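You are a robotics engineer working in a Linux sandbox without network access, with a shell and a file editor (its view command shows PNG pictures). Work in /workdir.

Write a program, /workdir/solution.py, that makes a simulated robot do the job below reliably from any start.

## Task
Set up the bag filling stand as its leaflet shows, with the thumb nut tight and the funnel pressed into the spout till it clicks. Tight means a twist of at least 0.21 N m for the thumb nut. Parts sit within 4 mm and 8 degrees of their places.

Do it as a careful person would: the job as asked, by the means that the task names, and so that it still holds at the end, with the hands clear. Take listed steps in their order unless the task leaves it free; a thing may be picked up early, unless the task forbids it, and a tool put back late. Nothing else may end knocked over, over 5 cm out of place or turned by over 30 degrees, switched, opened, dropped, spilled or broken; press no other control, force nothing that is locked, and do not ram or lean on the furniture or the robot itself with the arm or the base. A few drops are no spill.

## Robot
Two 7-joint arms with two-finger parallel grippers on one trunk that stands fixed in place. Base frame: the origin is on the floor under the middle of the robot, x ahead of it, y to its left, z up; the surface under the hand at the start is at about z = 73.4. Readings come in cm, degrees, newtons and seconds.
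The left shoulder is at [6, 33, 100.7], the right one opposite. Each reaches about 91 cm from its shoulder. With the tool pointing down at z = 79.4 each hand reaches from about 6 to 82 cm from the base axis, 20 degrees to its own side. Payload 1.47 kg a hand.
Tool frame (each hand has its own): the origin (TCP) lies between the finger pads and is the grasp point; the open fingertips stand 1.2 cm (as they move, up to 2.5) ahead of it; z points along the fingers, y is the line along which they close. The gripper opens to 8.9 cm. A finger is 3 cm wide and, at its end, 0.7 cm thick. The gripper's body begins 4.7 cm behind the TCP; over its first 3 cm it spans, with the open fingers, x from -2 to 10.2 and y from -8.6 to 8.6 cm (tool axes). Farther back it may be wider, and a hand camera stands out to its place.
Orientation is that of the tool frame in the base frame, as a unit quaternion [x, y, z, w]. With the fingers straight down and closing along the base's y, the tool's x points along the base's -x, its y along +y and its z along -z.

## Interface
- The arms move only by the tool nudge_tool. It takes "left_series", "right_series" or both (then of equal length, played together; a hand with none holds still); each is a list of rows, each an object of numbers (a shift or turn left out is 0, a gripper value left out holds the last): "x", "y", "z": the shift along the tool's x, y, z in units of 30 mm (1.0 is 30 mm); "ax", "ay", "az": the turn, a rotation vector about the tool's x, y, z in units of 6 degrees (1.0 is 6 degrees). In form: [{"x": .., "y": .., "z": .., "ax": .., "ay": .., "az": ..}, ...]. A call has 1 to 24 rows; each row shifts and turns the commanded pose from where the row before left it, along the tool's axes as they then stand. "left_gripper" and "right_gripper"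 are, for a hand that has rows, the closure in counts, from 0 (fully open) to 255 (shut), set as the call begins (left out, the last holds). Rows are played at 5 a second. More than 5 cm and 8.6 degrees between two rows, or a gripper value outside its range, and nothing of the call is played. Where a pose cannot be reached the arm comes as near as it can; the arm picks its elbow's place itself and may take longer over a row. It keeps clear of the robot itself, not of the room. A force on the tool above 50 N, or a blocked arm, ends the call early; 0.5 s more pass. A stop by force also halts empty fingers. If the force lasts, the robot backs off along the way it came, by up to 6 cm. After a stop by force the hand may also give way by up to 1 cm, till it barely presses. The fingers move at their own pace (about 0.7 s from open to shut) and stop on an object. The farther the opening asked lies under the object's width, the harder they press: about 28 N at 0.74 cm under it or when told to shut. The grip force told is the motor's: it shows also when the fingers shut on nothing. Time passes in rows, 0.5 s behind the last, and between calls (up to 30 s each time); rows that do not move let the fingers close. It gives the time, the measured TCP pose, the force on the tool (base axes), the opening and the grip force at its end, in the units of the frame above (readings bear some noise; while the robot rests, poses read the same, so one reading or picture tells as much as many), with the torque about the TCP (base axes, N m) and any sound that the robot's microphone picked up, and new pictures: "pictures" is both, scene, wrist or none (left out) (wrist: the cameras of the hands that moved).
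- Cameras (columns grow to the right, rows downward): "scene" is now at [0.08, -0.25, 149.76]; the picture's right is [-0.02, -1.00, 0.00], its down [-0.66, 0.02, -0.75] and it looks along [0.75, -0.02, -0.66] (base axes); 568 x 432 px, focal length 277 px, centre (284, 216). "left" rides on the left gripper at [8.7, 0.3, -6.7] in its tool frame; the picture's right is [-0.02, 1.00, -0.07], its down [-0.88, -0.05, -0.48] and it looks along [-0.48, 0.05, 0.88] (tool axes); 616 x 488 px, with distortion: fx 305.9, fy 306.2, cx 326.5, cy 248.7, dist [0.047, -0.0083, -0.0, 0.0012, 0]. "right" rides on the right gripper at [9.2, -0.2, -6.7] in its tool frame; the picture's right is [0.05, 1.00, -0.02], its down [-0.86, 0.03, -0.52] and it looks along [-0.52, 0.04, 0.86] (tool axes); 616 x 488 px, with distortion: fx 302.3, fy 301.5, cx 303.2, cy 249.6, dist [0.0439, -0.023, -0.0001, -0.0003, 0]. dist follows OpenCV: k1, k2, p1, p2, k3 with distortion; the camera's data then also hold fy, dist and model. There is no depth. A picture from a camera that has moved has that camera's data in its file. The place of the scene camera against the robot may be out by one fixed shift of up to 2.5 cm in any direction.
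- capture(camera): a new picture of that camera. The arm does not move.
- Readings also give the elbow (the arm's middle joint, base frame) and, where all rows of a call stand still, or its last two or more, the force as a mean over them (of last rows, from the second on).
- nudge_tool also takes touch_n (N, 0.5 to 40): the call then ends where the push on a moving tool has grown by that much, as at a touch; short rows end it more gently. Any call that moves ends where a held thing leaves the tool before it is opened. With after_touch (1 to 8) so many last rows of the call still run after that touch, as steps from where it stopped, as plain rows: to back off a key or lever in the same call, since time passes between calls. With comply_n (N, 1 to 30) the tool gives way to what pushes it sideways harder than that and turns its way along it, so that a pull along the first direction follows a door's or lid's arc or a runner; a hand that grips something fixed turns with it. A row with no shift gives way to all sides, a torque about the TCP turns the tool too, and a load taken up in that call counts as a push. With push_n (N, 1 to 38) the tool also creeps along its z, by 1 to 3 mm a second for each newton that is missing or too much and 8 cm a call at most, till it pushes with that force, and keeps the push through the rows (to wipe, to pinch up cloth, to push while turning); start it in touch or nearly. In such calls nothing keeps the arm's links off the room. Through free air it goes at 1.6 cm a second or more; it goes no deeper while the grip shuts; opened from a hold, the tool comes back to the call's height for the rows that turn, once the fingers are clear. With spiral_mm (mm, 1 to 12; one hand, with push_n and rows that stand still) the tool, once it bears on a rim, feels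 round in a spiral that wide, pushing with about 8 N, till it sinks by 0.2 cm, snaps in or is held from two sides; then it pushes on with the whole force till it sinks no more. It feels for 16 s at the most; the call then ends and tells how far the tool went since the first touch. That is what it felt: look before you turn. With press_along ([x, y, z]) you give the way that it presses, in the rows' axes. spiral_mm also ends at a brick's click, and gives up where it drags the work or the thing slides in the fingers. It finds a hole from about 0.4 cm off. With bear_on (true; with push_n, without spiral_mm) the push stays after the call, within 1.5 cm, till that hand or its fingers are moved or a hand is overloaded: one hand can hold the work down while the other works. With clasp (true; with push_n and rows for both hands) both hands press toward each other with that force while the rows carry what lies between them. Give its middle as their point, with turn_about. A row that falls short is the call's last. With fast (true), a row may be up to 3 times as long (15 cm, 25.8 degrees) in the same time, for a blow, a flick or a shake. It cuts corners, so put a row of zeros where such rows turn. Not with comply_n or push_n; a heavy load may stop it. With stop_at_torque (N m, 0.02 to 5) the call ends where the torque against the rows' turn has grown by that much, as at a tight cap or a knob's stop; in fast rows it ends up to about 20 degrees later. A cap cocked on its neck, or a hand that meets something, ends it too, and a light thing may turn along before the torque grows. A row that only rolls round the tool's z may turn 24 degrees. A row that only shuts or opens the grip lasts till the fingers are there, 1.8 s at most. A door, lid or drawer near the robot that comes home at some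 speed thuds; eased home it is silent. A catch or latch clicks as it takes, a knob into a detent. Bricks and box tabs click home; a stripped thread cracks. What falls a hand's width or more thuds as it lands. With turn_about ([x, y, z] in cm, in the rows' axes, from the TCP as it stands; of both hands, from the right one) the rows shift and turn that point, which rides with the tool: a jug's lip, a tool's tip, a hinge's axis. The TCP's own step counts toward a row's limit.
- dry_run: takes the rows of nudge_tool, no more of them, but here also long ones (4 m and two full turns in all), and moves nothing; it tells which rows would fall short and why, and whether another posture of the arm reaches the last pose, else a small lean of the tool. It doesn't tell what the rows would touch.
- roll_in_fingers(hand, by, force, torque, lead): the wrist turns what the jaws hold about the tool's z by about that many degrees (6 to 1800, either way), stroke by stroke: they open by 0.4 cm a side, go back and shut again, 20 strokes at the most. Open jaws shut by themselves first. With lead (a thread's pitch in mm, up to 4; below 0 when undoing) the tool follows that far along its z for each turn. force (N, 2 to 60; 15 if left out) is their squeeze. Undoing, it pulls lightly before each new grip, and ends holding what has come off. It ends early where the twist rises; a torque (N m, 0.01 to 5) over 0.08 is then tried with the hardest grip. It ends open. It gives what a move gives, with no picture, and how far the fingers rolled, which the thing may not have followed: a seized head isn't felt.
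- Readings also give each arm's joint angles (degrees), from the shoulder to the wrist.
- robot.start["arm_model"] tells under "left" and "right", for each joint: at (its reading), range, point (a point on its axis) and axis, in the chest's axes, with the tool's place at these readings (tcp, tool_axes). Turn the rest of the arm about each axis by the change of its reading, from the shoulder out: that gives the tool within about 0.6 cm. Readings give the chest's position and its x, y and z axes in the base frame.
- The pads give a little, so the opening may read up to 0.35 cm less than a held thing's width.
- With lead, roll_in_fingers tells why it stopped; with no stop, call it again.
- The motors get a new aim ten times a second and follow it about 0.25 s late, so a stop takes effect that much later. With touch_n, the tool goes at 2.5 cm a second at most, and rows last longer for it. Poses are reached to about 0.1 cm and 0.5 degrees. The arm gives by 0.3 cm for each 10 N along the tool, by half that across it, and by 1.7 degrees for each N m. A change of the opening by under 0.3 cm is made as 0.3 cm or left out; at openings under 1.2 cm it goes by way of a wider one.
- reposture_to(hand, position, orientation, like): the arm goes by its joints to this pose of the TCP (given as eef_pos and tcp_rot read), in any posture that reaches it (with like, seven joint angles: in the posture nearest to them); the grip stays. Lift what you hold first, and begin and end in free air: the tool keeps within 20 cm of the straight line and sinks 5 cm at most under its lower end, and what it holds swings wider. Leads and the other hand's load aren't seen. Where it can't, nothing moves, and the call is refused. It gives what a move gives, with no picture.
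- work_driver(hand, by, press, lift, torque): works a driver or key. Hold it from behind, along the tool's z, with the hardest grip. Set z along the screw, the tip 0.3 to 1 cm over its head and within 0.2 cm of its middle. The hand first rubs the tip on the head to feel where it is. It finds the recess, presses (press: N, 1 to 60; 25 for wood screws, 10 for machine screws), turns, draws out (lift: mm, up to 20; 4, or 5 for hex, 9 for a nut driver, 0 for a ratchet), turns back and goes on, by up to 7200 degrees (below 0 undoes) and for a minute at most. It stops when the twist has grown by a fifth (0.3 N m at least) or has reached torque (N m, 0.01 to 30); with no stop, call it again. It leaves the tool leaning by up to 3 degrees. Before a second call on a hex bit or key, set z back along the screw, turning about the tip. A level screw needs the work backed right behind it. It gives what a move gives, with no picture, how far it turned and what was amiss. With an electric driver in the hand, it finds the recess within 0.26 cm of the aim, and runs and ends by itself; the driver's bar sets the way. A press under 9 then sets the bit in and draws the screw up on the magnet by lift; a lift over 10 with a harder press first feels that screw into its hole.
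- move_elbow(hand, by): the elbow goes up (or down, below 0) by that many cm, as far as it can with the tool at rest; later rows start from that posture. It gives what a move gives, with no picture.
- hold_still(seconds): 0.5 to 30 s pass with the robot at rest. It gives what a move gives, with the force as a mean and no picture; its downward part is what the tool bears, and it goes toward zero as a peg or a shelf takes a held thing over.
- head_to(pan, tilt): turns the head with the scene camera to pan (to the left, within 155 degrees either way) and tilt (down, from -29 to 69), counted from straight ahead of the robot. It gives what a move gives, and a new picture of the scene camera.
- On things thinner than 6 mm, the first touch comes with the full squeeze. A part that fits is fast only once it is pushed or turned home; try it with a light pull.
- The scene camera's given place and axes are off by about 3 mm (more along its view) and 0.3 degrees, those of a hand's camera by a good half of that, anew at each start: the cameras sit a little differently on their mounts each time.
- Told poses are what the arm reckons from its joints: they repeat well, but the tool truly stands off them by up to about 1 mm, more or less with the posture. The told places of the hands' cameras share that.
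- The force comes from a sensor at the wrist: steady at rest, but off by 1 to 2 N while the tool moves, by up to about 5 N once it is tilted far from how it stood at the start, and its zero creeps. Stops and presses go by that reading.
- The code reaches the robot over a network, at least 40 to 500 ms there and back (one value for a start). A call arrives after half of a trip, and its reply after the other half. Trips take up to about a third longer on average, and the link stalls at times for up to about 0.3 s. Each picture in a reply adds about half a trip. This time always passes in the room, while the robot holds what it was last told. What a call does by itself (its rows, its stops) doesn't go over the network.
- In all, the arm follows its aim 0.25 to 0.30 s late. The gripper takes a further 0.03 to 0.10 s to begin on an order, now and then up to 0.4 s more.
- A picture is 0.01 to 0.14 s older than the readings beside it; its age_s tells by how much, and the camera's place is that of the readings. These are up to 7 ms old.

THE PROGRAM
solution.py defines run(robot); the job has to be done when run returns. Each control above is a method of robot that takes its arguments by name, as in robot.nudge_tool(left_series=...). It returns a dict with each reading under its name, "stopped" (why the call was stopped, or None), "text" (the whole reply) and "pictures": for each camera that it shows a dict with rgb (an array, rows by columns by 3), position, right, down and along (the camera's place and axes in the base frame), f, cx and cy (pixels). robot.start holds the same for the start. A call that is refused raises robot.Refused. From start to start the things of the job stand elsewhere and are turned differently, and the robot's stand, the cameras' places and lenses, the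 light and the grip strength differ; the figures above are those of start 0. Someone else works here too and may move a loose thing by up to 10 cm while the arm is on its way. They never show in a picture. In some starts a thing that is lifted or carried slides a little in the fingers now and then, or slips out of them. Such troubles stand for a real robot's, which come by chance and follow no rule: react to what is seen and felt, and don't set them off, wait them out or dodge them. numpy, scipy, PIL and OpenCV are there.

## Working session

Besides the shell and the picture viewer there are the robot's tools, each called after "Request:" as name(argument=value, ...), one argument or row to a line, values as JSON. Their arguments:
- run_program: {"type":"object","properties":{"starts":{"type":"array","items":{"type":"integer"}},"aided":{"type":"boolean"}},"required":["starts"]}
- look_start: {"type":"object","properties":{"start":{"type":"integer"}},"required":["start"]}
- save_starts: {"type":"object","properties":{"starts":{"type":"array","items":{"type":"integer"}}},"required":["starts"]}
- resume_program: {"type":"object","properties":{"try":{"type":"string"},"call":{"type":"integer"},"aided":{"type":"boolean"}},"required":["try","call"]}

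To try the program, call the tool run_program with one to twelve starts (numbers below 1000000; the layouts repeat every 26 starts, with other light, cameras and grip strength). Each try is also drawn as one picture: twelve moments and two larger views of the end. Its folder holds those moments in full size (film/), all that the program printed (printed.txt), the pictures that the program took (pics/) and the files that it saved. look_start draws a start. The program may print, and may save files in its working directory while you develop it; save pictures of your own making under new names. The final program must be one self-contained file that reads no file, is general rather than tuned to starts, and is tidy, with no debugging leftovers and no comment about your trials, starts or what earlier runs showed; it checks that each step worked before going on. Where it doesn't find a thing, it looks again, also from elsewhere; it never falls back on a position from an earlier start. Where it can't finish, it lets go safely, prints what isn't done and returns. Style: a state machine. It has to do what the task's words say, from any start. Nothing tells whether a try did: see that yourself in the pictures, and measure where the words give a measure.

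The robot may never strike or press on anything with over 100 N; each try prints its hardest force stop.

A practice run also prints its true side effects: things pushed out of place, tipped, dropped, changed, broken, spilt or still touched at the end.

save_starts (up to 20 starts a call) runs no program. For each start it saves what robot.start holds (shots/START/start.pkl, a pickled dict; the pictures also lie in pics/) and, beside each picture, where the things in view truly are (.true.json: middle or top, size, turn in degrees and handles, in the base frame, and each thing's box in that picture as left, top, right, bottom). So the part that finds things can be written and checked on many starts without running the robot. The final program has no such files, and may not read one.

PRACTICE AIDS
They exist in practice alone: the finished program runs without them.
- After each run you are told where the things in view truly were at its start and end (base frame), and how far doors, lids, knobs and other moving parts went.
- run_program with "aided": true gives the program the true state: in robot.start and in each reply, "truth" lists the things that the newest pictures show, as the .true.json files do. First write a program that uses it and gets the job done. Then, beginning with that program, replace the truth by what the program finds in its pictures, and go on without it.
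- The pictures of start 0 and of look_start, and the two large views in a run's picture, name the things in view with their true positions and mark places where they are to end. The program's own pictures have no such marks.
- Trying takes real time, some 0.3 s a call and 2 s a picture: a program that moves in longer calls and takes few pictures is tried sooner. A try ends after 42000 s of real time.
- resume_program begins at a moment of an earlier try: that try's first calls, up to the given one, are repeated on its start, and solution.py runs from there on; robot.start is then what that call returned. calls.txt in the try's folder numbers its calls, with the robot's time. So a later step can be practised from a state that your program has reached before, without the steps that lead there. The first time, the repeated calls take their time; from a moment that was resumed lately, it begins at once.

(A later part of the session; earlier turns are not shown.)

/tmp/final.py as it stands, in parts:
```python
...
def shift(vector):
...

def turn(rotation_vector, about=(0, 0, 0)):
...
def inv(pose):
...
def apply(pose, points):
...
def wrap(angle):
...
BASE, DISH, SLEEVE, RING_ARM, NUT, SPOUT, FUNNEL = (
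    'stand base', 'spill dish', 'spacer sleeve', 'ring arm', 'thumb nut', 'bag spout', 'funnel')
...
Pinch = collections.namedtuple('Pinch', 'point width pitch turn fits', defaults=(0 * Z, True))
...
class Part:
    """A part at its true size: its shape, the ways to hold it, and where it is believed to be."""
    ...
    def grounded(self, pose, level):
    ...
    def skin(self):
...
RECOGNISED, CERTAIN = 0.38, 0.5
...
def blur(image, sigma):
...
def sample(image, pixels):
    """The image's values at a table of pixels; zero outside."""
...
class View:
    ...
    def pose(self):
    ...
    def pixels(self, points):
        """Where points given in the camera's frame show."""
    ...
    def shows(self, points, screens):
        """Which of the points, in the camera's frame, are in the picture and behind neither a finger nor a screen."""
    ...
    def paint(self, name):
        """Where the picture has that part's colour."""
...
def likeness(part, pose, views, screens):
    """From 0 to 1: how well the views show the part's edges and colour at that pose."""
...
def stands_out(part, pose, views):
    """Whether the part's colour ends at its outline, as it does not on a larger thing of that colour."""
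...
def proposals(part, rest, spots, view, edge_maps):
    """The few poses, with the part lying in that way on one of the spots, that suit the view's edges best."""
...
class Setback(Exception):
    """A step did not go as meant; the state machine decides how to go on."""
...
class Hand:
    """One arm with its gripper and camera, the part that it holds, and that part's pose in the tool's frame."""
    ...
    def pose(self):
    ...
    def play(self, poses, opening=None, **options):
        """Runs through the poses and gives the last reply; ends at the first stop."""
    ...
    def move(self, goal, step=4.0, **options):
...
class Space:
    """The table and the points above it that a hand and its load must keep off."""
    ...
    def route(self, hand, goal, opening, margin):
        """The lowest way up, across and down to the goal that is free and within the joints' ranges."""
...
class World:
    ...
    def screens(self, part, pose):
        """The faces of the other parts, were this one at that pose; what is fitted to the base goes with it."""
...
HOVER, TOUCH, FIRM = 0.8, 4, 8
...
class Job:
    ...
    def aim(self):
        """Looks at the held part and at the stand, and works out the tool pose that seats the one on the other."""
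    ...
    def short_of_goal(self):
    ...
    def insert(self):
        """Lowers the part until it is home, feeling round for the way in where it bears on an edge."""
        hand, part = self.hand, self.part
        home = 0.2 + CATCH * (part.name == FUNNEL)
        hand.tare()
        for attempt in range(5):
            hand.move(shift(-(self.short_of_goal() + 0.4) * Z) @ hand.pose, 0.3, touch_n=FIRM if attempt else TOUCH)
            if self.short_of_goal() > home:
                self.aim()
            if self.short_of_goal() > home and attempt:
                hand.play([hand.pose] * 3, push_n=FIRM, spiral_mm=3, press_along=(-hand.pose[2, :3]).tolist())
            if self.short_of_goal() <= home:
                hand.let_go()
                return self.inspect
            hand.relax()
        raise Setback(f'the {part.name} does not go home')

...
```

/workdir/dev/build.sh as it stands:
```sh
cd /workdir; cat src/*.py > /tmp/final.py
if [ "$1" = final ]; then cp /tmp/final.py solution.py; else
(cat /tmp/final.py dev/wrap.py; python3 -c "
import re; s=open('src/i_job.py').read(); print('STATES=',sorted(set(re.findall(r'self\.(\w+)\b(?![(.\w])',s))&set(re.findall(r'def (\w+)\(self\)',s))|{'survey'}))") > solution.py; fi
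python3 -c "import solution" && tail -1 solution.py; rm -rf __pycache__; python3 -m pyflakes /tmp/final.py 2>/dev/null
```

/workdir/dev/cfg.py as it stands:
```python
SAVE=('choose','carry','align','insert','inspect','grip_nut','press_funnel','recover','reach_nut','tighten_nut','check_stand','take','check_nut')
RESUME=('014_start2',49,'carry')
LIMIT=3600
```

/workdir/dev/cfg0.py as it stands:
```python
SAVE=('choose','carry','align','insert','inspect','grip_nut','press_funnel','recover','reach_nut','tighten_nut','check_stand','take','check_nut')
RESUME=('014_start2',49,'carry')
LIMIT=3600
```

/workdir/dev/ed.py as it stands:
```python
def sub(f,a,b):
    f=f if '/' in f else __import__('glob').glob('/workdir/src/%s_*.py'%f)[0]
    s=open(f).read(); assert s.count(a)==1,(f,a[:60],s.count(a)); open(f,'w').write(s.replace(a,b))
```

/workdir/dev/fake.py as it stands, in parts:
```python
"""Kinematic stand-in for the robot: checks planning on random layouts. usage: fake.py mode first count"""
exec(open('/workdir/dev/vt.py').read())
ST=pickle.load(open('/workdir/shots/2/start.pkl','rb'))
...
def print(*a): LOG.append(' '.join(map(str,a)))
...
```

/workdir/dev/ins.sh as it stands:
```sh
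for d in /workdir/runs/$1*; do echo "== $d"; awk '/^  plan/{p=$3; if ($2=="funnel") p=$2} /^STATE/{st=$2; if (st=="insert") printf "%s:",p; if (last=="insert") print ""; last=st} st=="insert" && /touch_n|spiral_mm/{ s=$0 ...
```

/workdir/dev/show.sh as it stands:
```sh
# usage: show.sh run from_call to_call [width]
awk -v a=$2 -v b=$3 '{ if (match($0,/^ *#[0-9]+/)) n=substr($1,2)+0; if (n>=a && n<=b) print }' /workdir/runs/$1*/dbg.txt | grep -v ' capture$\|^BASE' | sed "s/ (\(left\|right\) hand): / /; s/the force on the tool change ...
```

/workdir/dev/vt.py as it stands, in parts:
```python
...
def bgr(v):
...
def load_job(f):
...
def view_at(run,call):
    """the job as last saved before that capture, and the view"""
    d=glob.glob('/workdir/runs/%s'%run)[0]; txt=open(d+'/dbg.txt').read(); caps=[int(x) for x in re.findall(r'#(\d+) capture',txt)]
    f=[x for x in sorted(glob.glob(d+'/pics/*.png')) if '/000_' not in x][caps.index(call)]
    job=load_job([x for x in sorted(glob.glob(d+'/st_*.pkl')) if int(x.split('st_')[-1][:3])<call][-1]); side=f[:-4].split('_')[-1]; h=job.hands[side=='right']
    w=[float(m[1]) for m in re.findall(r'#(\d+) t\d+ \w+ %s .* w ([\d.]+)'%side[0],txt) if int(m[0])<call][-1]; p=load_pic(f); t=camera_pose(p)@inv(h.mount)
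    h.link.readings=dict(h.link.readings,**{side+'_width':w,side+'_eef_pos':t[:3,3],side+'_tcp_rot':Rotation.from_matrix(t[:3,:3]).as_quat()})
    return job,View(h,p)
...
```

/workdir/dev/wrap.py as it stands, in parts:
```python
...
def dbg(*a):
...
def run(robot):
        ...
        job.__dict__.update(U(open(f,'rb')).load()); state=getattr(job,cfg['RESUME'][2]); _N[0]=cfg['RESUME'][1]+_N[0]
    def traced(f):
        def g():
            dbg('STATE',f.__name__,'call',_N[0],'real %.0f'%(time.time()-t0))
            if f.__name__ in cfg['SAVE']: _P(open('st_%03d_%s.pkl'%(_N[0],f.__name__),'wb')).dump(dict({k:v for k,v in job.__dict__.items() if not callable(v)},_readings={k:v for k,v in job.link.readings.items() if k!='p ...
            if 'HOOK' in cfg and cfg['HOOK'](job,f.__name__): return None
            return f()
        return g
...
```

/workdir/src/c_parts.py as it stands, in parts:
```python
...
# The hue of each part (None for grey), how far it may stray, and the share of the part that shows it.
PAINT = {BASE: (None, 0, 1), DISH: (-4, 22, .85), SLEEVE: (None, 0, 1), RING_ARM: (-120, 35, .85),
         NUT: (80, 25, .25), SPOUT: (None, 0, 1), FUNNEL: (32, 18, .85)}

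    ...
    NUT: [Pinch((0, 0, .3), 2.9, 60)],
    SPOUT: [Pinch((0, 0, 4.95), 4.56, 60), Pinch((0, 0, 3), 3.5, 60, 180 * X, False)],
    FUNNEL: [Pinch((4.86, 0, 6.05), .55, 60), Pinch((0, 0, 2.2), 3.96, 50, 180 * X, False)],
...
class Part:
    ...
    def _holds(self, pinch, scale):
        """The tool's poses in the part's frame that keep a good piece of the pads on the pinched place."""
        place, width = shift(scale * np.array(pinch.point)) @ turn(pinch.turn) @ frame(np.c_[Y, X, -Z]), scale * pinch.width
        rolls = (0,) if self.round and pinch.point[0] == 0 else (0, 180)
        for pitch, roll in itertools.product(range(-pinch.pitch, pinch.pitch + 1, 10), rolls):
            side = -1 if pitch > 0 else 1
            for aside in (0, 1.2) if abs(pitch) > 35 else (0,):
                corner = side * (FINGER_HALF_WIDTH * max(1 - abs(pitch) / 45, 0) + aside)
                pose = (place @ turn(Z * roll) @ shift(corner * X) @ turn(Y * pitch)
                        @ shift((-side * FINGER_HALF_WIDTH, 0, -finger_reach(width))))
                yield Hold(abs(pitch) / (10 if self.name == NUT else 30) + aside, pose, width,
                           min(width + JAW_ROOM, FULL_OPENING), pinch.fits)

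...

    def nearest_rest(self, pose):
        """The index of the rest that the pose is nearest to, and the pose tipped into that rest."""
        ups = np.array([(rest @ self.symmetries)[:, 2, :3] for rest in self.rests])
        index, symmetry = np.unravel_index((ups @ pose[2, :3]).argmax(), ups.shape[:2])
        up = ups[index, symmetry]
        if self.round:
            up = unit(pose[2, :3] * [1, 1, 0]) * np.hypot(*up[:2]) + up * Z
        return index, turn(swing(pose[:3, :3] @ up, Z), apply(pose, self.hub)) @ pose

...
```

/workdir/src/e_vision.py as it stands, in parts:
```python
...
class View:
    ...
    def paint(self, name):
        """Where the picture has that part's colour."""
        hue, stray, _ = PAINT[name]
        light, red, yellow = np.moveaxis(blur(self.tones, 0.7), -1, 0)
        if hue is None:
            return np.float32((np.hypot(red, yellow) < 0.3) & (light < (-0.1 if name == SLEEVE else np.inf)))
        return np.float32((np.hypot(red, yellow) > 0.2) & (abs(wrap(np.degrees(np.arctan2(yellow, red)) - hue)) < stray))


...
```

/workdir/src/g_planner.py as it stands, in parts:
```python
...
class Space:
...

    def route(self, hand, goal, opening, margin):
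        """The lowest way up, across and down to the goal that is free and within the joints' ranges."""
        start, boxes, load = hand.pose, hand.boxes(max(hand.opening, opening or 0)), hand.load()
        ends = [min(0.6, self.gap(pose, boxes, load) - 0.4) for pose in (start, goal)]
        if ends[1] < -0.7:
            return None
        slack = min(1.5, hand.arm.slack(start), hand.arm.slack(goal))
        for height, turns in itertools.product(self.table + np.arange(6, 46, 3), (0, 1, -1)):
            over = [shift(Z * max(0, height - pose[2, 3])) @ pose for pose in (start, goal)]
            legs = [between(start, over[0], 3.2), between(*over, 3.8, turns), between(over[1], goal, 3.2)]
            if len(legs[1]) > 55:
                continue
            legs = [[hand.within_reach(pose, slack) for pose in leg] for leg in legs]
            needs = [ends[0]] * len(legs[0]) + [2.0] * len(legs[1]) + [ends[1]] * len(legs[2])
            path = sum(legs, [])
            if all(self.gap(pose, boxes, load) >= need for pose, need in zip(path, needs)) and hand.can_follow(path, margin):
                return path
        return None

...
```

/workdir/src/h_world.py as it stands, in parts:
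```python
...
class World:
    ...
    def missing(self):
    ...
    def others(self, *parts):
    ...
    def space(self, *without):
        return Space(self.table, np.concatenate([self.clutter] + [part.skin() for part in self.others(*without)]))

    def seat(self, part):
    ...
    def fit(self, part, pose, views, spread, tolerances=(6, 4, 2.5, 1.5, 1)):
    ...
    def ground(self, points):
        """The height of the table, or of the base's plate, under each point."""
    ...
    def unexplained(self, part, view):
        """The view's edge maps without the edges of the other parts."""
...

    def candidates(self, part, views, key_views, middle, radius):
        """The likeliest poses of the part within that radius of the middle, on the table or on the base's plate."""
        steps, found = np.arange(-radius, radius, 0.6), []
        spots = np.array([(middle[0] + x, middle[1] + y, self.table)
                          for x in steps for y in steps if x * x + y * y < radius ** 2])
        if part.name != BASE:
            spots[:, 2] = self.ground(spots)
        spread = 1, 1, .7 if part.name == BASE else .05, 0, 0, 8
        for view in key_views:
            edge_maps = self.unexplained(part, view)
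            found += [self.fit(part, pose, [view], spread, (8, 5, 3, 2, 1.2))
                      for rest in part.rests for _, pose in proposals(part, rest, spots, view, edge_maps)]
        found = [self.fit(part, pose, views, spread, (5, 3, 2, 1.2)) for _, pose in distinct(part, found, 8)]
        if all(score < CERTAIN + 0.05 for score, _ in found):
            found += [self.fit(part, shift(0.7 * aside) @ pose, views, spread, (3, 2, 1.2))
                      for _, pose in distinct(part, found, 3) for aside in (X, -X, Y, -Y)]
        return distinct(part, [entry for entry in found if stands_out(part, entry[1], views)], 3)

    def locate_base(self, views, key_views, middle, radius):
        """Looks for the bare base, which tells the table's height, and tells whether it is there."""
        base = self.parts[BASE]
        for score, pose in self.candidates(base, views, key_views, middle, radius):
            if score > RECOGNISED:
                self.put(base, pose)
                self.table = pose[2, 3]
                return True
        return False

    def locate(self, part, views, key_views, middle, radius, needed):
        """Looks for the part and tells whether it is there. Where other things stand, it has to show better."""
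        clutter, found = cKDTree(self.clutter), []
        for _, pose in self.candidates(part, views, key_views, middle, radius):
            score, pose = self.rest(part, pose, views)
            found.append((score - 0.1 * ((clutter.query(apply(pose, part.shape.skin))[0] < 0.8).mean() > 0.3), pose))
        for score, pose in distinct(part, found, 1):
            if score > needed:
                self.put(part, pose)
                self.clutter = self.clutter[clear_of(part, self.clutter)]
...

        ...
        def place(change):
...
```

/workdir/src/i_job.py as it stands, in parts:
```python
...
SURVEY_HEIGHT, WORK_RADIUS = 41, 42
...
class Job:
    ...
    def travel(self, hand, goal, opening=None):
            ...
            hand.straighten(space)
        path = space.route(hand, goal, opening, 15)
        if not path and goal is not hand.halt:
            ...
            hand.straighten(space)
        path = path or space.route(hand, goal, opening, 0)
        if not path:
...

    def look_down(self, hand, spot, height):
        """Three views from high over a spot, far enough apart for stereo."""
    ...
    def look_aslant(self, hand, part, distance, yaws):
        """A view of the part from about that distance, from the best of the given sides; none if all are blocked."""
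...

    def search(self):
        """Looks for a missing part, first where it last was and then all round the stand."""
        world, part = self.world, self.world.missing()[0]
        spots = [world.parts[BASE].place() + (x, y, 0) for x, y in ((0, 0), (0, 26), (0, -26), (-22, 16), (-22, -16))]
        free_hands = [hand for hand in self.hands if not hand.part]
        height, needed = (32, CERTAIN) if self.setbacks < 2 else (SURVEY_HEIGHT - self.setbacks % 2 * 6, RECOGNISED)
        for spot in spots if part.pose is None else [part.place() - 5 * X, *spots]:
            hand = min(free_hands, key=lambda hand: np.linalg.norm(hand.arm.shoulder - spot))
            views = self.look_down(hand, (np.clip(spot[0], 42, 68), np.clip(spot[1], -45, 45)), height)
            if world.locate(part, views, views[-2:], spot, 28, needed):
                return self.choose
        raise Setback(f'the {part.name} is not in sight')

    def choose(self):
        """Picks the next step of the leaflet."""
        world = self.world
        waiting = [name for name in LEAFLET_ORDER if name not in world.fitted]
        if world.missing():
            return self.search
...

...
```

```bash
cd /workdir && for a in "022_start38 130 137" "021_start36 123 131"; do sh dev/show.sh $a 330 | grep -v '^STATE\|track_stand'; echo; done; sh dev/ins.sh 022 | cut -c1-200 | head -24
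```

```text
#130 t245 move r rows6 {'touch_n': 4} [73.59 -9.28 93.34] F [-0.7 -0.6 -0.1] T [0.03 -0.02 0.01] w 2.88 27.3 {'stopped': '6 TOUCH'}
held 0.80 d [ 0.01 -0.   -0.01] [ 0.06 -0.39 -0.22] thumb nut err [-0.04 -0.    0.01] tilt 0.7/1 0.2s
#132 t247 move r rows3 {'touch_n': 8} [73.64 -9.29 93.3] F [-0.8 -0.5 -0.2] T [0.01 -0.03 0.0] w 2.88 28.0 {'stopped': '3 TOUCH'}
held 0.79 d [ 0.04  0.01 -0.03] [ 0.18 -2.43 -0.14] thumb nut err [ 0.03 -0.01  0.01] tilt 2.8/4 0.2s
#134 t261 insert r rows3 {'push_n': 8 'spiral_mm': 3} [74.3 -8.74 92.87] F [-1.29 -1.19 6.73] T [-0.11 -0.13 0.0] w 2.84 28.0 {'the right tool went since the first touch': [0.79 0.58 0.07]}
#135 t262 relax r rows4 {} [74.26 -8.7 92.88] F [3.6 -6.55 4.15] T [-0.29 -0.2 0.0] w 2.84 28.5 
#136 t264 relax r rows4 {} [74.28 -8.72 92.88] F [2.73 -6.14 2.84] T [-0.08 -0.15 -0.03] w 2.84 27.9 
#137 t265 relax r rows4 {} [74.3 -8.74 92.88] F [1.04 -5.72 2.03] T [0.11 -0.12 0.0] w 2.84 27.9 

#123 t243 move r rows6 {'touch_n': 4} [71.29 -7.2 92.98] F [0.0 -0.5 -0.5] T [0.0 0.02 0.0] w 2.93 28.0 {'stopped': '6 TOUCH'}
held 0.81 d [ 0.01 -0.   -0.  ] [-0.03  0.11 -0.07] thumb nut err [-0.04 -0.09 -0.03] tilt 0.4/1 0.2s
#125 t245 move r rows3 {'touch_n': 8} [71.3 -7.2 92.97] F [-0.1 -0.6 -0.4] T [0.01 0.01 -0.01] w 2.93 28.2 {'stopped': '3 TOUCH'}
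held 0.81 d [ 0.01 -0.   -0.01] [-0.07  0.15 -0.05] thumb nut err [-0.02 -0.09 -0.03] tilt 0.3/1 0.2s
#127 t263 insert r rows3 {'push_n': 8 'spiral_mm': 3} [72.03 -7.4 92.53] F [0.11 -3.42 7.11] T [-0.08 0.07 -0.01] w 2.93 27.8 {'the right tool went since the first touch': [0.74 -0.13 -0.02]}
#128 t265 relax r rows4 {} [71.96 -7.39 92.5] F [-6.07 -1.46 6.8] T [-0.04 0.06 -0.03] w 2.93 28.6 
#129 t266 relax r rows4 {} [71.96 -7.39 92.5] F [-0.43 0.32 3.05] T [-0.01 0.0 0.0] w 2.93 27.6 
#130 t268 relax r rows4 {} [71.96 -7.39 92.5] F [1.12 1.55 1.99] T [0.02 -0.03 0.01] w 2.93 27.9 
#131 t269 relax r rows4 {} [71.96 -7.39 92.5] F [1.3 1.91 2.03] T [0.02 -0.03 0.01] w 2.93 28.0 

== /workdir/runs/022_start29
dish: T 77.9;sleeve:  96.51 T 89.45  87.01;arm: T 91.64 T 91.63 SP 90.38[-0.1 0.01 -1.25]}sank;nut: T 93.04 T 92.69;spout: T 91.47;funnel: T 98.18;
== /workdir/runs/022_start30
dish: T 78.52;sleeve:  97.1  90.03 T 88.49  87.66;arm: T 92.03 T 92.02 SP 90.87[-0.05 0.09 -1.2]}sank;nut: T 93.65 T 93.63 SP 93.09[-0.09 0.07 -0.64]}sank;spout: T 92.04;funnel: T 98.42;
== /workdir/runs/022_start32
dish: T 77.07;sleeve:  95.63  88.58 T 86.05;arm: T 89.21;nut: T 92.11 T 92.13 SP 91.6[-0.1 -0.02 -0.59]}sank;spout: T 90.57;funnel: T 96.89;
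== /workdir/runs/022_start37
sleeve:  97.43 T 92.11 T 87.9;arm: T 92.25 T 92.2 SP 91.12[0.08 -0.08 0.02]}sank;nut: T 93.98 T 93.99 SP 93.5[0.15 0.07 -0.51]}sank;spout: T 92.96;funnel: T 99.42 T 98.54;
== /workdir/runs/022_start38
dish: T 78.65;sleeve:  96.4 T 89.49 T 87.43;arm: T 90.72;nut: T 93.34 T 93.3 SP 92.87[0.79 0.58 0.07]};spout: T 91.84;funnel: T 97.86;
== /workdir/runs/022_start52
dish: T 78.05;sleeve:  96.57 T 92.12  87.33;arm: T 90.46;nut: T 93.2 T 93.21 SP 92.62[-0.07 -0.03 -0.57]}sank;spout: T 91.56;funnel: T 97.98;
== /workdir/runs/022_start53
dish: T 78.28;sleeve:  96.91  89.79 T 87.25;arm: T 90.58;nut: T 92.93;spout: T 93.14  91.93;funnel: T 98.58;
== /workdir/runs/022_start54
dish: T 77.09;sleeve:  95.36 T 92.03 T 86.05;arm: T 90.48 T 89.38;nut: T 92.12 T 91.74;spout: T 90.47;funnel: T 96.81;
== /workdir/runs/022_start55
sleeve:  96.57  89.5 T 87.1;arm: T 90.53;nut: T 93.09 T 93.11 SP 92.51[-0.1 0.02 -0.62]}sank;spout: T 92.0;funnel: T 98.79;
== /workdir/runs/022_start56
dish: T 78.57;sleeve:  97.02 T 90.85 T 87.79 SP 87.77[0.0 0.11 0.0]}sank;arm: T 91.92  90.85;nut: T 93.62 T 93.55 SP 93.04[-0.09 0.0 -0.62]}sank;spout: T 91.95;funnel: T 99.17  98.36;
```

```bash
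cd /workdir && cat > /tmp/e.py <<'E'
exec(open('dev/ed.py').read())
sub('i','''        for attempt in range(5):
            hand.move(shift(-(self.short_of_goal() + 0.4) * Z) @ hand.pose, 0.3, touch_n=FIRM if attempt else TOUCH)
            if self.short_of_goal() > home:
                self.aim()
            if self.short_of_goal() > home and attempt:
                hand.play([hand.pose] * 3, push_n=FIRM, spiral_mm=3, press_along=(-hand.pose[2, :3]).tolist())
''','''        for attempt in range(5):
            hand.move(shift(-(self.short_of_goal() + 0.4) * Z) @ hand.pose, 0.3, touch_n=FIRM if attempt else TOUCH)
            if self.short_of_goal() > home:
                self.aim()
            if self.short_of_goal() > home:
                feeling = {'spiral_mm': 3} if attempt else {}
                hand.play([hand.pose] * 10, push_n=FIRM, press_along=(-hand.pose[2, :3]).tolist(), **feeling)
''')
E
python3 /tmp/e.py; ls runs/022_start38/st_1[23]*; sed "s/^RESUME.*/RESUME=('022_start38',129,'insert')/" dev/cfg0.py > dev/cfg.py; echo "def HOOK(job,s): return s=='choose'" >> dev/cfg.py; sh dev/build.sh
```

```text
runs/022_start38/st_123_carry.pkl
runs/022_start38/st_125_align.pkl
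runs/022_start38/st_129_insert.pkl
STATES= ['align', 'approach', 'carry', 'check_nut', 'check_stand', 'choose', 'grip_nut', 'insert', 'inspect', 'press_funnel', 'put_back', 'reach_nut', 'recover', 'search', 'set_down', 'survey', 'swing_back', 'take', 'tighten_nut', 'turn_nut']
```

Request:
resume_program(
  try="022_start38",
  call=129,
  aided=true,
)

```text
start 38: the program ran to its end; ended at 264 s after 15 calls; force stops 0; side effects: none; picture: runs/023_start38/film.png
truly, at the start (base frame, cm): spill dish middle [76.4, 3.4, 75.0], turned -14.0 degrees; spacer sleeve middle [64.7, -2.0, 80.1], turned -107.0 degrees; ring arm middle [52.4, 2.2, 74.6], turned -104.0 degrees; bag spout middle [58.4, 9.2, 76.9], turned 177.0 degrees; thumb nut middle [49.4, -7.0, 74.5], turned -105.0 degrees; filling funnel middle [44.5, -24.0, 77.6], turned -168.0 degrees; funnel rest middle [62.7, -33.5, 75.2], turned -85.0 degrees; terminal nut middle [60.5, -51.1, 81.9], turned -101.0 degrees; burnt bar middle [47.0, -47.4, 75.5], turned -102.0 degrees; bar rest middle [47.0, -47.4, 74.4], turned -102.0 degrees; filling stand base middle [69.1, -12.2, 82.1], turned -58.0 degrees; new bar middle [58.6, -60.9, 80.7], turned -101.0 degrees; bag sealer middle [57.6, -64.3, 79.6], turned -101.0 degrees
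truly, at the end (base frame, cm): spill dish middle [67.2, -13.4, 76.3], turned 4.0 degrees; spacer sleeve middle [73.8, -9.4, 81.3], turned -106.0 degrees; ring arm middle [70.0, -11.6, 88.0], turned -58.0 degrees; bag spout middle [58.4, 9.2, 76.9], turned 177.0 degrees; thumb nut middle [73.7, -9.3, 90.5], turned -129.0 degrees; filling funnel middle [44.5, -24.0, 77.6], turned -168.0 degrees; sealer press arm middle [54.8, -80.6, 99.3], turned to 100.0 degrees (shut 0.0, open 100.0); burnt bar middle [47.0, -47.4, 75.5], turned -102.0 degrees; bar rest middle [47.0, -47.4, 74.4], turned -102.0 degrees; new bar middle [58.6, -60.9, 80.7], turned -101.0 degrees; terminal nut middle [56.7, -70.6, 81.9], turned -101.0 degrees; terminal nut middle [60.5, -51.1, 81.9], turned -101.0 degrees; bag sealer middle [57.6, -64.3, 79.6], turned -101.0 degrees; scrap tray middle [45.1, -79.3, 74.9], turned -99.0 degrees
truly, parts that move: sealer press arm turns from 0 (shut) to 100 (open) degrees: 100 at the start, 100 to 100 on the way, 100 at the end
The thumb nut is in its place.
Not done: the bag spout is not in its place; the funnel is not in its place; the thumb nut is not tight; the funnel has not clicked.
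```

```bash
cd /workdir && sh dev/show.sh 023 129 140 300 | grep -v '^STATE\|track_stand'; echo; grep -v '^BASE' runs/022_start37/dbg.txt | grep -B5 -A1 'dish is not where' | grep -v 'capture$\|^STATE' | cut -c1-200;  sh dev/show.sh 022_start37 64 70 200;  grep -v '^BASE' runs/022_start37/dbg.txt | grep -B5 -A12 'met something' | grep -v 'capture$\|^STATE' | cut -c1-200
```

```text
#132 t245 move r rows6 {'touch_n': 4} [73.55 -9.26 93.26] F [-0.9 -0.8 -0.5] T [0.08 -0.01 0.01] w 2.88 28.1 {'stopped': '6 TOUCH'}
held 0.81 d [ 0.01 -0.   -0.01] [ 0.   -0.09 -0.21] thumb nut err [ 0.02 -0.08  0.03] tilt 0.4/1 0.2s
#134 t248 insert r rows10 {'push_n': 8} [73.62 -9.28 93.3] F [-2.06 -1.03 6.51] T [-0.02 0.02 0.0] w 2.88 28.4 
#135 t250 relax r rows4 {} [73.52 -9.33 92.78] F [-0.57 -0.75 0.84] T [0.0 -0.04 0.0] w 2.84 27.2 
#136 t251 move r rows1 {'touch_n': 8} [73.52 -9.33 92.78] F [-1.3 -0.6 3.5] T [-0.1 0.01 0.0] w 2.84 28.1 
#137 t252 relax r rows4 {} [73.52 -9.33 92.78] F [-0.75 -0.53 2.63] T [-0.08 -0.01 0.0] w 2.84 27.8 
#138 t254 relax r rows4 {} [73.52 -9.33 92.78] F [0.46 -0.06 0.59] T [-0.06 -0.05 0.03] w 2.84 28.1 
#139 t255 set_opening r rows1 {g: 130} [73.52 -9.33 92.77] F [-0.08 -0.17 -0.09] T [0.02 -0.05 0.01] w 4.36 0.0 
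#140 t256 move r rows6 {} [72.57 -9.54 97.72] F [-0.3 -0.1 -0.7] T [0.01 -0.07 -0.01] w 4.36 0.1 

  track True spill dish like 0.64 spill dish err [-0.03 -0.02  0.01] tilt 0.0/0 0.4s
    #48 t116 travel l rows4 {'left_gripper': 180} [73.67, 15.4, 82.12] F [0.2, 0.1, -0.1] T [-0.02, 0.04, 0.0] w 2.56 0.1  q [-2 51 20 70  0 53 22]
  locate False spill dish like 0.15 spill dish err [-0.02 -0.01  0.01] tilt 0.0/0 1.2s
  track False spill dish like 0.15 spill dish err [-0.02 -0.01  0.01] tilt 0.0/0 1.7s
>> Setback: the spill dish is not where it was.
#64 t140 move l rows1 {} [72.05 13.05 77.37] F [0.4 0.5 0.1] T [-0.06 0.07 -0.03] w 2.56 0.1 
#65 t141 set_opening l rows1 {g: 255} [72.05 13.08 77.38] F [0.22 0.39 0.27] T [-0.06 0.02 -0.02] w 0.56 27.3 
#66 t143 move l rows4 {'touch_n': 8} [72.04 13.08 80.37] F [0.5 0.1 -0.4] T [-0.02 0.08 -0.02] w 0.56 26.9 
STATE carry call 66 real 899
held 0.25 d [-0.03  0.02 -0.07] [ 0.03 -0.08  0.21] spill dish err [-0.05  0.01  0.05] tilt 0.2/0 2.1s
#68 t148 travel l rows16 {} [63.53 -10.83 84.47] F [-0.1 0.3 -0.4] T [-0.06 -0.02 -0.01] w 0.0 22.5 {'stopped': '16 the held thing left the tool' 'heard': 'thud'} q [27 47 12 73 -3 43 66]
>> Setback: the spill dish has slipped out of the fingers.
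STATE recover call 68 real 909
#69 t149 set_opening l rows1 {g: 212} [63.55 -10.87 84.41] F [0.23 0.17 -0.08] T [-0.02 0.04 -0.02] w 1.48 0.1 
#70 t150 move l rows5 {} [62.78 -9.59 89.24] F [0.3 0.2 0.0] T [-0.02 0.06 -0.03] w 1.48 0.0 
STATE inspect call 70 real 911
    #118 t245 travel r rows4 {'right_gripper': 109} [48.58, -11.79, 81.78] F [-0.1, 0.6, 0.5] T [-0.1, -0.04, -0.02] w 5.04 0.1  q [  19   16    4  122   11   45 -119]
  track True ring arm like 0.66 ring arm at [ 51.16 -14.29  74.7 ] tilt 0.0 0.2s
    #120 t248 move r rows5 {'touch_n': 4} [48.24, -11.23, 77.62] F [-0.2, 0.8, 0.5] T [-0.12, -0.06, -0.01] w 5.04 0.1 {'stopped': '5 (right hand): the force on the tool changed by as much as was aske
>> Setback: the fingers met something on their way to the ring arm.
    #121 t249 set_opening r rows1 {'right_gripper': 67} [48.24, -11.23, 77.62] F [-0.12, 0.75, 0.5] T [-0.15, -0.05, -0.01] w 6.57 0.0 
    #122 t251 move r rows5 {} [48.83, -11.86, 82.56] F [-0.1, 0.4, 0.4] T [-0.08, -0.04, -0.02] w 6.57 0.0 
  plan ring arm 6.4 right pitch 10 yaw/lean 134.26411997881854 [ 7.16  6.98 -0.  ]  0.3s
    #123 t253 travel r rows4 {'right_gripper': 109} [48.66, -11.7, 88.84] F [-0.1, 0.7, 0.6] T [-0.12, -0.05, -0.02] w 5.04 0.1  q [  17    9    5  118   10   56 -117]
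  locate True ring arm like 0.66 ring arm at [47.42 -6.22 74.7 ] tilt 0.0 2.5s
  track True ring arm like 0.66 ring arm at [47.42 -6.22 74.7 ] tilt 0.0 2.6s
  plan ring arm 2.3 right pitch 10 yaw/lean 129.8877453283456 [ 7.67  6.41 -0.  ]  0.1s
```

```bash
cd /workdir && cat > /tmp/t1.py <<'E'
exec(open('/workdir/dev/vt.py').read())
ims=[]
for c in (47,49,67):
    job,v=view_at('022_start37',c); a=bgr(v); m=v.paint(DISH); b=a.copy(); b[m>0]=(0,255,0); b[v.clear==0]//=2
    d='runs/022_start37'; caps=[int(x) for x in re.findall(r'#(\d+) capture',open(d+'/dbg.txt').read())]; f=[x for x in sorted(glob.glob(d+'/pics/*.png')) if '/000_' not in x][caps.index(c)]
    ims.append(cv2.resize(np.vstack([cv2.imread(f),a,b]),None,fx=.55,fy=.55))
cv2.imwrite('/workdir/dev/m.png',np.hstack(ims))
E
python3 /tmp/t1.py
```

```text
(no output)
```

View /workdir/dev/m.png

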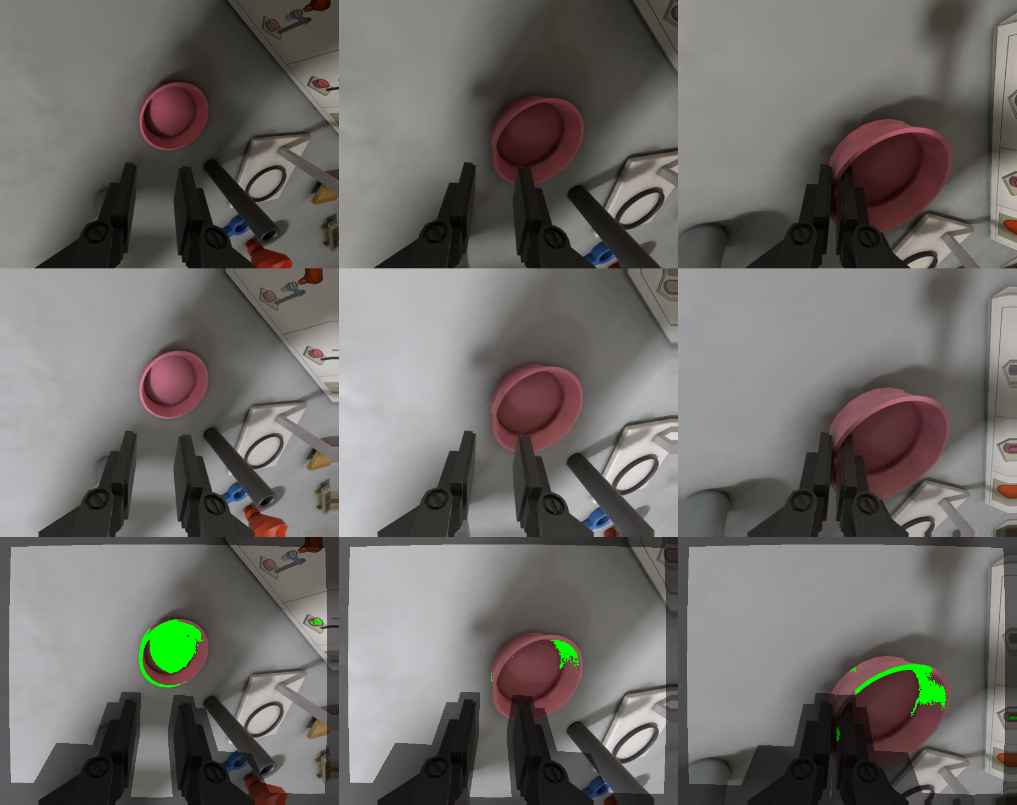

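```bash
cd /workdir && cat > dev/t_hue.py <<'E'
exec(open('/workdir/dev/vt.py').read())
R={}
for d in sorted(sum((glob.glob('/workdir/runs/%s_*'%r) for r in sys.argv[1:]),[])):
    run=d.split('/')[-1]; done=set()
    for f in sorted(glob.glob(d+'/st_*_take.pkl')):
        c=int(f.split('st_')[-1][:3]); j=load_job(f); n=j.part.name
        if n in done: continue
        done.add(n); _,v=view_at(run,c); p=Part(n,j.world.scale); p.pose=j.part.pose
        sk=apply(inv(v.pose)@p.pose,p.shape.skin); sk=sk[v.shows(sk,np.concatenate([j.world.screens(j.part,p.pose),apply(p.pose,p.shape.quads)]))]
        if not len(sk): continue
        l,r,y=sample(blur(v.tones,.7),v.pixels(sk)[None])[0].T; s=np.hypot(r,y); h=np.degrees(np.arctan2(y,r)); k=s>.2
        R.setdefault(n,[]).append([*(np.percentile(h[k],[20,50,80]) if k.sum()>3 else [np.nan]*3),*np.percentile(s,[20,50,85]),*np.percentile(l,[50,80]),sample(v.paint(n),v.pixels(sk)[None]).mean(),likeness(p,p.pose,[v],j.world.screens(j.part,p.pose))])
print('hue20 50 80 | sat20 50 85 | light 50 80 | share | like')
for n,a in R.items():
    a=np.array(a); print(n,len(a)); print('  min',np.nanmin(a,0)); print('  med',np.nanmedian(a,0)); print('  max',np.nanmax(a,0))
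E
timeout 570 python3 dev/t_hue.py 019 020 021 022 2>&1 | grep -v Warn
```

```text
  a=np.array(a); print(n,len(a)); print('  min',np.nanmin(a,0)); print('  med',np.nanmedian(a,0)); print('  max',np.nanmax(a,0))
hue20 50 80 | sat20 50 85 | light 50 80 | share | like
spill dish 32
  min [-10.66  -7.44  -2.16   0.27   0.42   0.53  -0.47  -0.29   0.28   0.48]
  med [ 3.29  6.85 10.1   0.51  0.58  0.66 -0.12  0.14  0.98  0.69]
  max [16.52 21.85 24.19  0.63  0.71  0.89  0.15  0.49  1.    0.76]
spacer sleeve 31
  min [  nan   nan   nan  0.01  0.01  0.03 -0.68 -0.49  0.9   0.68]
  med [  nan   nan   nan  0.01  0.03  0.04 -0.45 -0.28  0.95  0.76]
  max [  nan   nan   nan  0.03  0.05  0.08 -0.26 -0.18  1.    0.79]
ring arm 31
  min [-127.21 -124.44 -120.82    0.29    0.4     0.51   -0.72   -0.55    0.9     0.56]
  med [-118.72 -116.24 -113.21    0.48    0.61    0.77   -0.17   -0.01    0.99    0.62]
  max [-112.57 -110.28 -104.67    0.64    0.85    1.04    0.06    0.44    1.      0.67]
thumb nut 30
  min [60.11 61.14 67.81  0.02  0.04  0.37 -1.03 -0.93  0.28  0.55]
  med [69.06 71.42 74.13  0.03  0.06  0.56 -0.68 -0.47  0.35  0.72]
  max [75.7  77.47 80.19  0.11  0.57  1.18  0.21  0.59  0.59  0.78]
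bag spout 30
  min [  nan   nan   nan  0.02  0.03  0.05 -0.77 -0.12  1.    0.57]
  med [  nan   nan   nan  0.02  0.04  0.08 -0.31  0.13  1.    0.66]
  max [ nan  nan  nan 0.04 0.08 0.13 0.35 0.91 1.   0.72]
funnel 30
  min [14.55 15.31 16.4   0.72  0.84  1.   -1.13 -0.86  0.45  0.46]
  med [31.11 33.4  35.06  0.96  1.19  1.36 -0.51 -0.14  1.    0.68]
  max [46.77 51.04 54.77  1.34  1.64  1.88 -0.02  0.39  1.    0.76]
```

```bash
cd /workdir && cat > /tmp/e.py <<'E'
exec(open('dev/ed.py').read())
sub('c','DISH: (-4, 22, .85)','DISH: (5, 30, .85)')
sub('c','NUT: (80, 25, .25)','NUT: (77, 25, .25)')
sub('c','FUNNEL: (32, 18, .85)','FUNNEL: (33, 28, .85)')
sub('e','(-0.1 if name == SLEEVE else np.inf)','(0 if name == SLEEVE else np.inf)')
E
python3 /tmp/e.py; export OMP_NUM_THREADS=1 OPENBLAS_NUM_THREADS=1; (timeout 570 python3 dev/t_world.py 3 8 9 > /tmp/a.txt 2>&1 ) & timeout 570 python3 dev/t_world.py 10 11 1 > /tmp/b.txt 2>&1; wait; cat /tmp/a.txt /tmp/b.txt | cut -c1-200
```

```text
3 153s scale 1.004 table 73.21 []   base 0.1 0.65   dish 0.0 0.68  leeve 0.0 0.73  g arm 0.1 0.68  b nut 0.1 0.70  spout 0.1 0.63  unnel 0.1 0.70
8 187s scale 1.029 table 72.76 []   base 0.2 0.67   dish 0.1 0.68  leeve 0.1 0.75  g arm 0.2 0.69  b nut 0.2 0.73  spout 0.2 0.72  unnel 0.2 0.59
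9 170s scale 1.025 table 73.64 []   base 0.1 0.68   dish 0.1 0.69  leeve 0.1 0.74  g arm 0.1 0.68  b nut 0.1 0.73  spout 0.1 0.71  unnel 0.1 0.61
10 172s scale 1.004 table 72.93 ['thumb nut']   base ? 0.68   dish 0.2 0.67  leeve 0.2 0.74  g arm 0.2 0.68  spout 0.3 0.61  unnel 0.2 0.62
11 172s scale 1.010 table 73.93 []   base 0.1 0.67   dish 0.1 0.67  leeve 0.1 0.75  g arm 0.2 0.66  b nut 0.1 0.77  spout 0.1 0.72  unnel 0.0 0.60
1 161s scale 1.014 table 73.23 []   base 0.1 0.66   dish 0.1 0.65  leeve 0.1 0.74  g arm 0.1 0.63  b nut 0.2 0.72  spout 0.1 0.69  unnel 0.1 0.67
```

```bash
cd /workdir && grep -v '^BASE' runs/022_start53/dbg.txt | grep -B1 -A24 'dish has slipped' | grep -v 'capture$\|^STATE' | sed 's/  */ /g' | cut -c1-170; for d in runs/022_*; do grep -B1 'has slipped' $d/dbg.txt | grep -v '^--\|^BASE' | paste - - | sed 's/F \[.*Setback//; s/  */ /g' | cut -c1-110; done; grep -h '^  locate True' runs/02[12]_*/dbg.txt | awk '{for(i=1;i<=NF;i++) if($i=="like") print $(i+1), $3, $4}' | sort -n | head -12 | tr '\n' ';'
```

```text
 #57 t134 move l rows4 {} [58.95, -10.69, 79.98] F [-0.3, -0.4, -0.3] T [0.04, -0.06, 0.04] w 0.0 22.3 {'stopped': '4 (left hand): the held thing left the tool; the comma
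>> Setback: the spill dish has slipped out of the fingers.
 #58 t135 set_opening l rows1 {'left_gripper': 212} [58.94, -10.67, 79.96] F [-0.15, -0.5, -0.25] T [0.06, -0.04, 0.04] w 1.47 0.0 
 #59 t137 move l rows5 {} [57.58, -10.21, 84.8] F [-0.1, -0.5, -0.3] T [0.06, -0.04, 0.03] w 1.47 0.1 
 #61 t142 travel l rows18 {'left_gripper': 0} [59.37, -10.81, 89.15] F [-0.1, -0.7, -0.4] T [0.11, -0.03, 0.04] w 8.89 0.0 q [ 26 41 23 75 -30 56 9]
 track_stand True stand base like 0.60 stand base err [-0.08 -0.07 0.02] tilt 0.0/0 yaw -93.1/-93.0 0.4s
 seated False spill dish like 0.66 spill dish err [-0.04 -0.03 0.02] tilt 7.2/7 0.6s offset [ 0.7 -0. 0.5]
>> Setback: the spill dish is not in its place.
 #63 t144 set_opening l rows1 {'left_gripper': 0} [59.35, -10.81, 89.12] F [-0.21, -0.63, -0.45] T [0.09, -0.08, 0.04] w 8.89 0.2 
 #64 t145 move l rows6 {} [58.04, -10.74, 93.94] F [-0.2, -0.7, -0.6] T [0.1, -0.04, 0.04] w 8.89 0.1 
 plan spill dish 4.9 right pitch 20 yaw/lean 13.680212649126293 [14.13 6.16 -0. ] 15.0s
 #65 t153 travel l rows22 {} [33.96, 57.03, 104.73] F [-0.3, -0.6, -0.4] T [0.08, -0.05, 0.01] w 8.89 0.0 q [-23 -22 -14 125 -5 76 -35]
 #66 t158 travel r rows16 {'right_gripper': 180} [64.78, -17.79, 90.65] F [-0.1, 0.7, 0.5] T [-0.12, -0.03, 0.01] w 2.59 0.0 q [ 2 33 9 82 10 69 -7]
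 track True spill dish like 0.73 spill dish err [-0.02 0.02 0.01] tilt 7.4/7 0.3s
 #68 t160 travel r rows4 {'right_gripper': 180} [64.77, -17.79, 83.68] F [-0.1, 0.7, 0.1] T [-0.11, -0.01, 0.01] w 2.59 0.0 q [ 2 37 9 87 10 59 -9]
 track True spill dish like 0.75 spill dish err [-0.03 0.02 0.03] tilt 7.3/7 0.5s
 #97 t198 travel l rows20 {} [63.81, 29.28, 82.35] : the ring arm has slipped out of the fingers.
 #112 t226 move l rows4 {'touch_n': 8} [63.79, 32.27, 78.35] : the ring arm has slipped out of the fingers.
 #271 t491 travel l rows14 {} [54.83, 2.61, 99.09] : the funnel has slipped out of the fingers.
 #68 t148 travel l rows16 {} [63.53, -10.83, 84.47] : the spill dish has slipped out of the fingers.
 #105 t217 move r rows4 {'touch_n': 8} [48.1, -11.25, 79.45] : the ring arm has slipped out of the fingers.
 #57 t134 move l rows4 {} [58.95, -10.69, 79.98] : the spill dish has slipped out of the fingers.
 #112 t230 move r rows4 {'touch_n': 8} [51.5, -9.23, 79.24] : the ring arm has slipped out of the fingers.
 #55 t128 travel l rows12 {} [61.05, 11.97, 85.69] : the spill dish has slipped out of the fingers.
 #219 t398 travel l rows10 {} [52.39, 3.54, 96.32] : the bag spout has slipped out of the fingers.
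 #238 t438 travel r rows18 {} [39.7, -0.19, 85.19] : the bag spout has slipped out of the fingers.
0.39 bag spout;0.42 bag spout;0.55 spill dish;0.56 bag spout;0.57 funnel like;0.57 funnel like;0.58 funnel like;0.58 funnel like;0.58 funnel like;0.59 bag spout;0.59 funnel like;0.60 funnel like;
```

```bash
cd /workdir && grep -c 'locate False thumb' runs/020_start10/dbg.txt runs/021_start36/dbg.txt; cat > /tmp/e.py <<'E'
exec(open('dev/ed.py').read())
sub('c','''Pinch((0, 0, 3), 3.5, 60, 180 * X, False)],''','''Pinch((0, 0, 3), 3.5, 60, 180 * X, False),
            Pinch((0, .7, 2.6), 3.5, 20, 90 * X, False), Pinch((0, .7, 5), 4.56, 20, 90 * X, False)],''')
sub('c',"rolls = (0,) if self.round and pinch.point[0] == 0 else (0, 180)","rolls = (0,) if self.round and not any(pinch.point[:2]) else (0, 180)")
sub('c','''    def nearest_rest(self''','''    def tumbles(self):
        """Poses in which the part may have come to lie on or against something, but for their turn about z."""
        rolls, pitches = ((0,), range(0, 181, 18)) if self.round else ((-60, -25, 0, 25, 60), range(-60, 61, 15))
        return [self.grounded(turn(Y * pitch) @ turn(X * roll) @ shift(-self.hub), level)
                for roll in rolls for pitch in pitches for level in (0, 2)]

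    def nearest_rest(self''')
s=open('src/h_world.py').read()
a=s.index('    def candidates(self'); b=s.index('    def locate_base')
s=s[:a]+'''    def candidates(self, part, views, key_views, middle, radius, tumbled=False):
        """The likeliest poses of the part within that radius of the middle, lying flat or else tumbled anyhow."""
        steps, found = np.arange(-radius, radius, 0.6), []
        spots = np.array([(middle[0] + x, middle[1] + y, self.table)
                          for x in steps for y in steps if x * x + y * y < radius ** 2])
        rests, spread = part.rests, (1, 1, .7, 0, 0, 8)
        if part.name != BASE:
            spots[:, 2] = self.ground(spots)
            rests, spread = (part.tumbles(), (1, 1, 1, 10, 10, 10)) if tumbled else (rests, (1, 1, .05, 0, 0, 8))
        for view in key_views:
            edge_maps = self.unexplained(part, view)
            proposed = sum((proposals(part, rest, spots, view, edge_maps) for rest in rests), [])
            found += [self.fit(part, pose, [view], spread, (8, 5, 3, 2, 1.2)) for _, pose in distinct(part, proposed, 30)]
        found = [self.fit(part, pose, views, spread, (5, 3, 2, 1.2)) for _, pose in distinct(part, found, 8)]
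        if all(score < CERTAIN + 0.05 for score, _ in found):
            found += [self.fit(part, shift(0.7 * aside) @ pose, views, spread, (3, 2, 1.2))
                      for _, pose in distinct(part, found, 3) for aside in (X, -X, Y, -Y)]
        return distinct(part, [entry for entry in found if stands_out(part, entry[1], views)], 3)

'''+s[b:]
open('src/h_world.py','w').write(s)
sub('h','middle, radius, needed):','middle, radius, needed, tumbled=False):')
sub('h','''        for _, pose in self.candidates(part, views, key_views, middle, radius):
''','''        for _, pose in self.candidates(part, views, key_views, middle, radius, tumbled):
''')
sub('h','''        return Space(self.table, np.concatenate([self.clutter] + [part.skin() for part in self.others(*without)]))
''','''        """The free space without those parts. A base that has gone missing is taken to be where it last was."""
        parts = [part for part in {self.parts[BASE], *self.others(*without)} if part.pose is not None]
        return Space(self.table, np.concatenate([self.clutter] + [part.skin() for part in parts]))
''')
sub('g','''    def route(self, hand, goal, opening, margin):
        """The lowest way up, across and down to the goal that is free and within the joints' ranges."""
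''','''    def route(self, hand, goal, opening, clearance, margin):
        """The lowest way up, across and down to the goal with that clearance, and that margin in the joints."""
''')
sub('g','[2.0] * len(legs[1])','[clearance] * len(legs[1])')
sub('i','space.route(hand, goal, opening, 15)','space.route(hand, goal, opening, 2, 15)')
sub('i','path = path or space.route(hand, goal, opening, 0)','path = path or space.route(hand, goal, opening, 2, 0) or space.route(hand, goal, opening, 0.6, 0)')
s=open('src/i_job.py').read()
a=s.index('    def search(self'); b=s.index('    def choose')
s=s[:a]+'''    def search(self):
        """Looks for a missing part, first where it last was, then at the stand and all round it."""
        world, part, base = self.world, self.world.missing()[0], self.world.parts[BASE]
        stand, *around = base.place() + ((-6, 0, 0), (0, 26, 0), (0, -26, 0), (-22, 16, 0), (-22, -16, 0))
        last = [] if part.pose is None else [part.place() - 5 * X]
        free_hands = [hand for hand in self.hands if not hand.part]
        height, needed = (32, CERTAIN) if self.setbacks < 3 else (SURVEY_HEIGHT - self.setbacks % 2 * 6, RECOGNISED)
        for count, spot in enumerate([*last, stand, *around]):
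            hand = min(free_hands, key=lambda hand: np.linalg.norm(hand.arm.shoulder - spot))
            views = self.look_down(hand, (np.clip(spot[0], 42, 68), np.clip(spot[1], -45, 45)), height)
            for side in (-1, 1) if spot is stand else ():
                views += self.look_aslant(hand, base, 23, side * np.arange(40, 121, 20))
            if (world.locate(part, views, views[-2:], spot, 28, needed)
                    or last and count < 2 and world.locate(part, views, views[-2:], spot + 5 * X, 15, needed, True)):
                return self.choose
        raise Setback(f'the {part.name} is not in sight')

'''+s[b:]
open('src/i_job.py','w').write(s)
sub('dev/wrap.py',"    def traced(f):","""    if cfg.get('DROP'):
        todo=list(cfg['DROP']); rnd=np.random.default_rng(); _play=Hand.play
        def play(h,poses,opening=None,**o):
            if h.part and h.part.name in todo and sys._getframe(2).f_code.co_name=='carry':
                todo.remove(h.part.name); k=max(1,len(poses)-int(rnd.integers(0,5))); dbg('FORCED DROP',h.part.name,k,len(poses))
                _play(h,poses[:k]); return _play(h,[h.pose,shift(rnd.normal(size=3)*[.5,.5,0])@h.pose],h.opening+1.5)
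            return _play(h,poses,opening,**o)
        Hand.play=play
    def traced(f):""")
E
python3 /tmp/e.py; cp dev/cfg0.py dev/cfg.py; echo "DROP=(DISH,RING_ARM,SPOUT,FUNNEL); LIMIT=6000" >> dev/cfg.py; sh dev/build.sh; sh dev/fk.sh n 0 3 FAIL; sh dev/fk.sh o4 0 8 'FAIL\|Error'; grep -n "'o" dev/fake.py | head -5 | cut -c1-250
```

```text
runs/020_start10/dbg.txt:0
runs/021_start36/dbg.txt:0
STATES= ['align', 'approach', 'carry', 'check_nut', 'check_stand', 'choose', 'grip_nut', 'insert', 'inspect', 'press_funnel', 'put_back', 'reach_nut', 'recover', 'search', 'set_down', 'survey', 'swing_back', 'take', 'tighten_nut', 'turn_nut']
n ok 6 of 6
o4 ok 16 of 16
61:    occ=np.concatenate(CL+[apply(TRUE[BASE],P[BASE].shape.skin)]); CL=np.concatenate(CL); odd=LEAFLET_ORDER[int(mode[1])] if mode[0]=='o' else None
72:    if mode[0]=='o':
80:    ok=LEAFLET_ORDER[int(mode[1])] in job.world.fitted if mode[0]=='o' else 'set up' in LOG[-1]
82:    _print(seed,'ok  ' if ok else 'FAIL','%.0f/%.0fs'%(RB.t,time.time()-t),np.int32(first[BASE]),txt[:260],*([np.int32(first[job.part.name])] if not ok or mode[0]=='o' else []),flush=True)
85:    if sys.argv[1][0]=='o': MOST_STEPS=32
```

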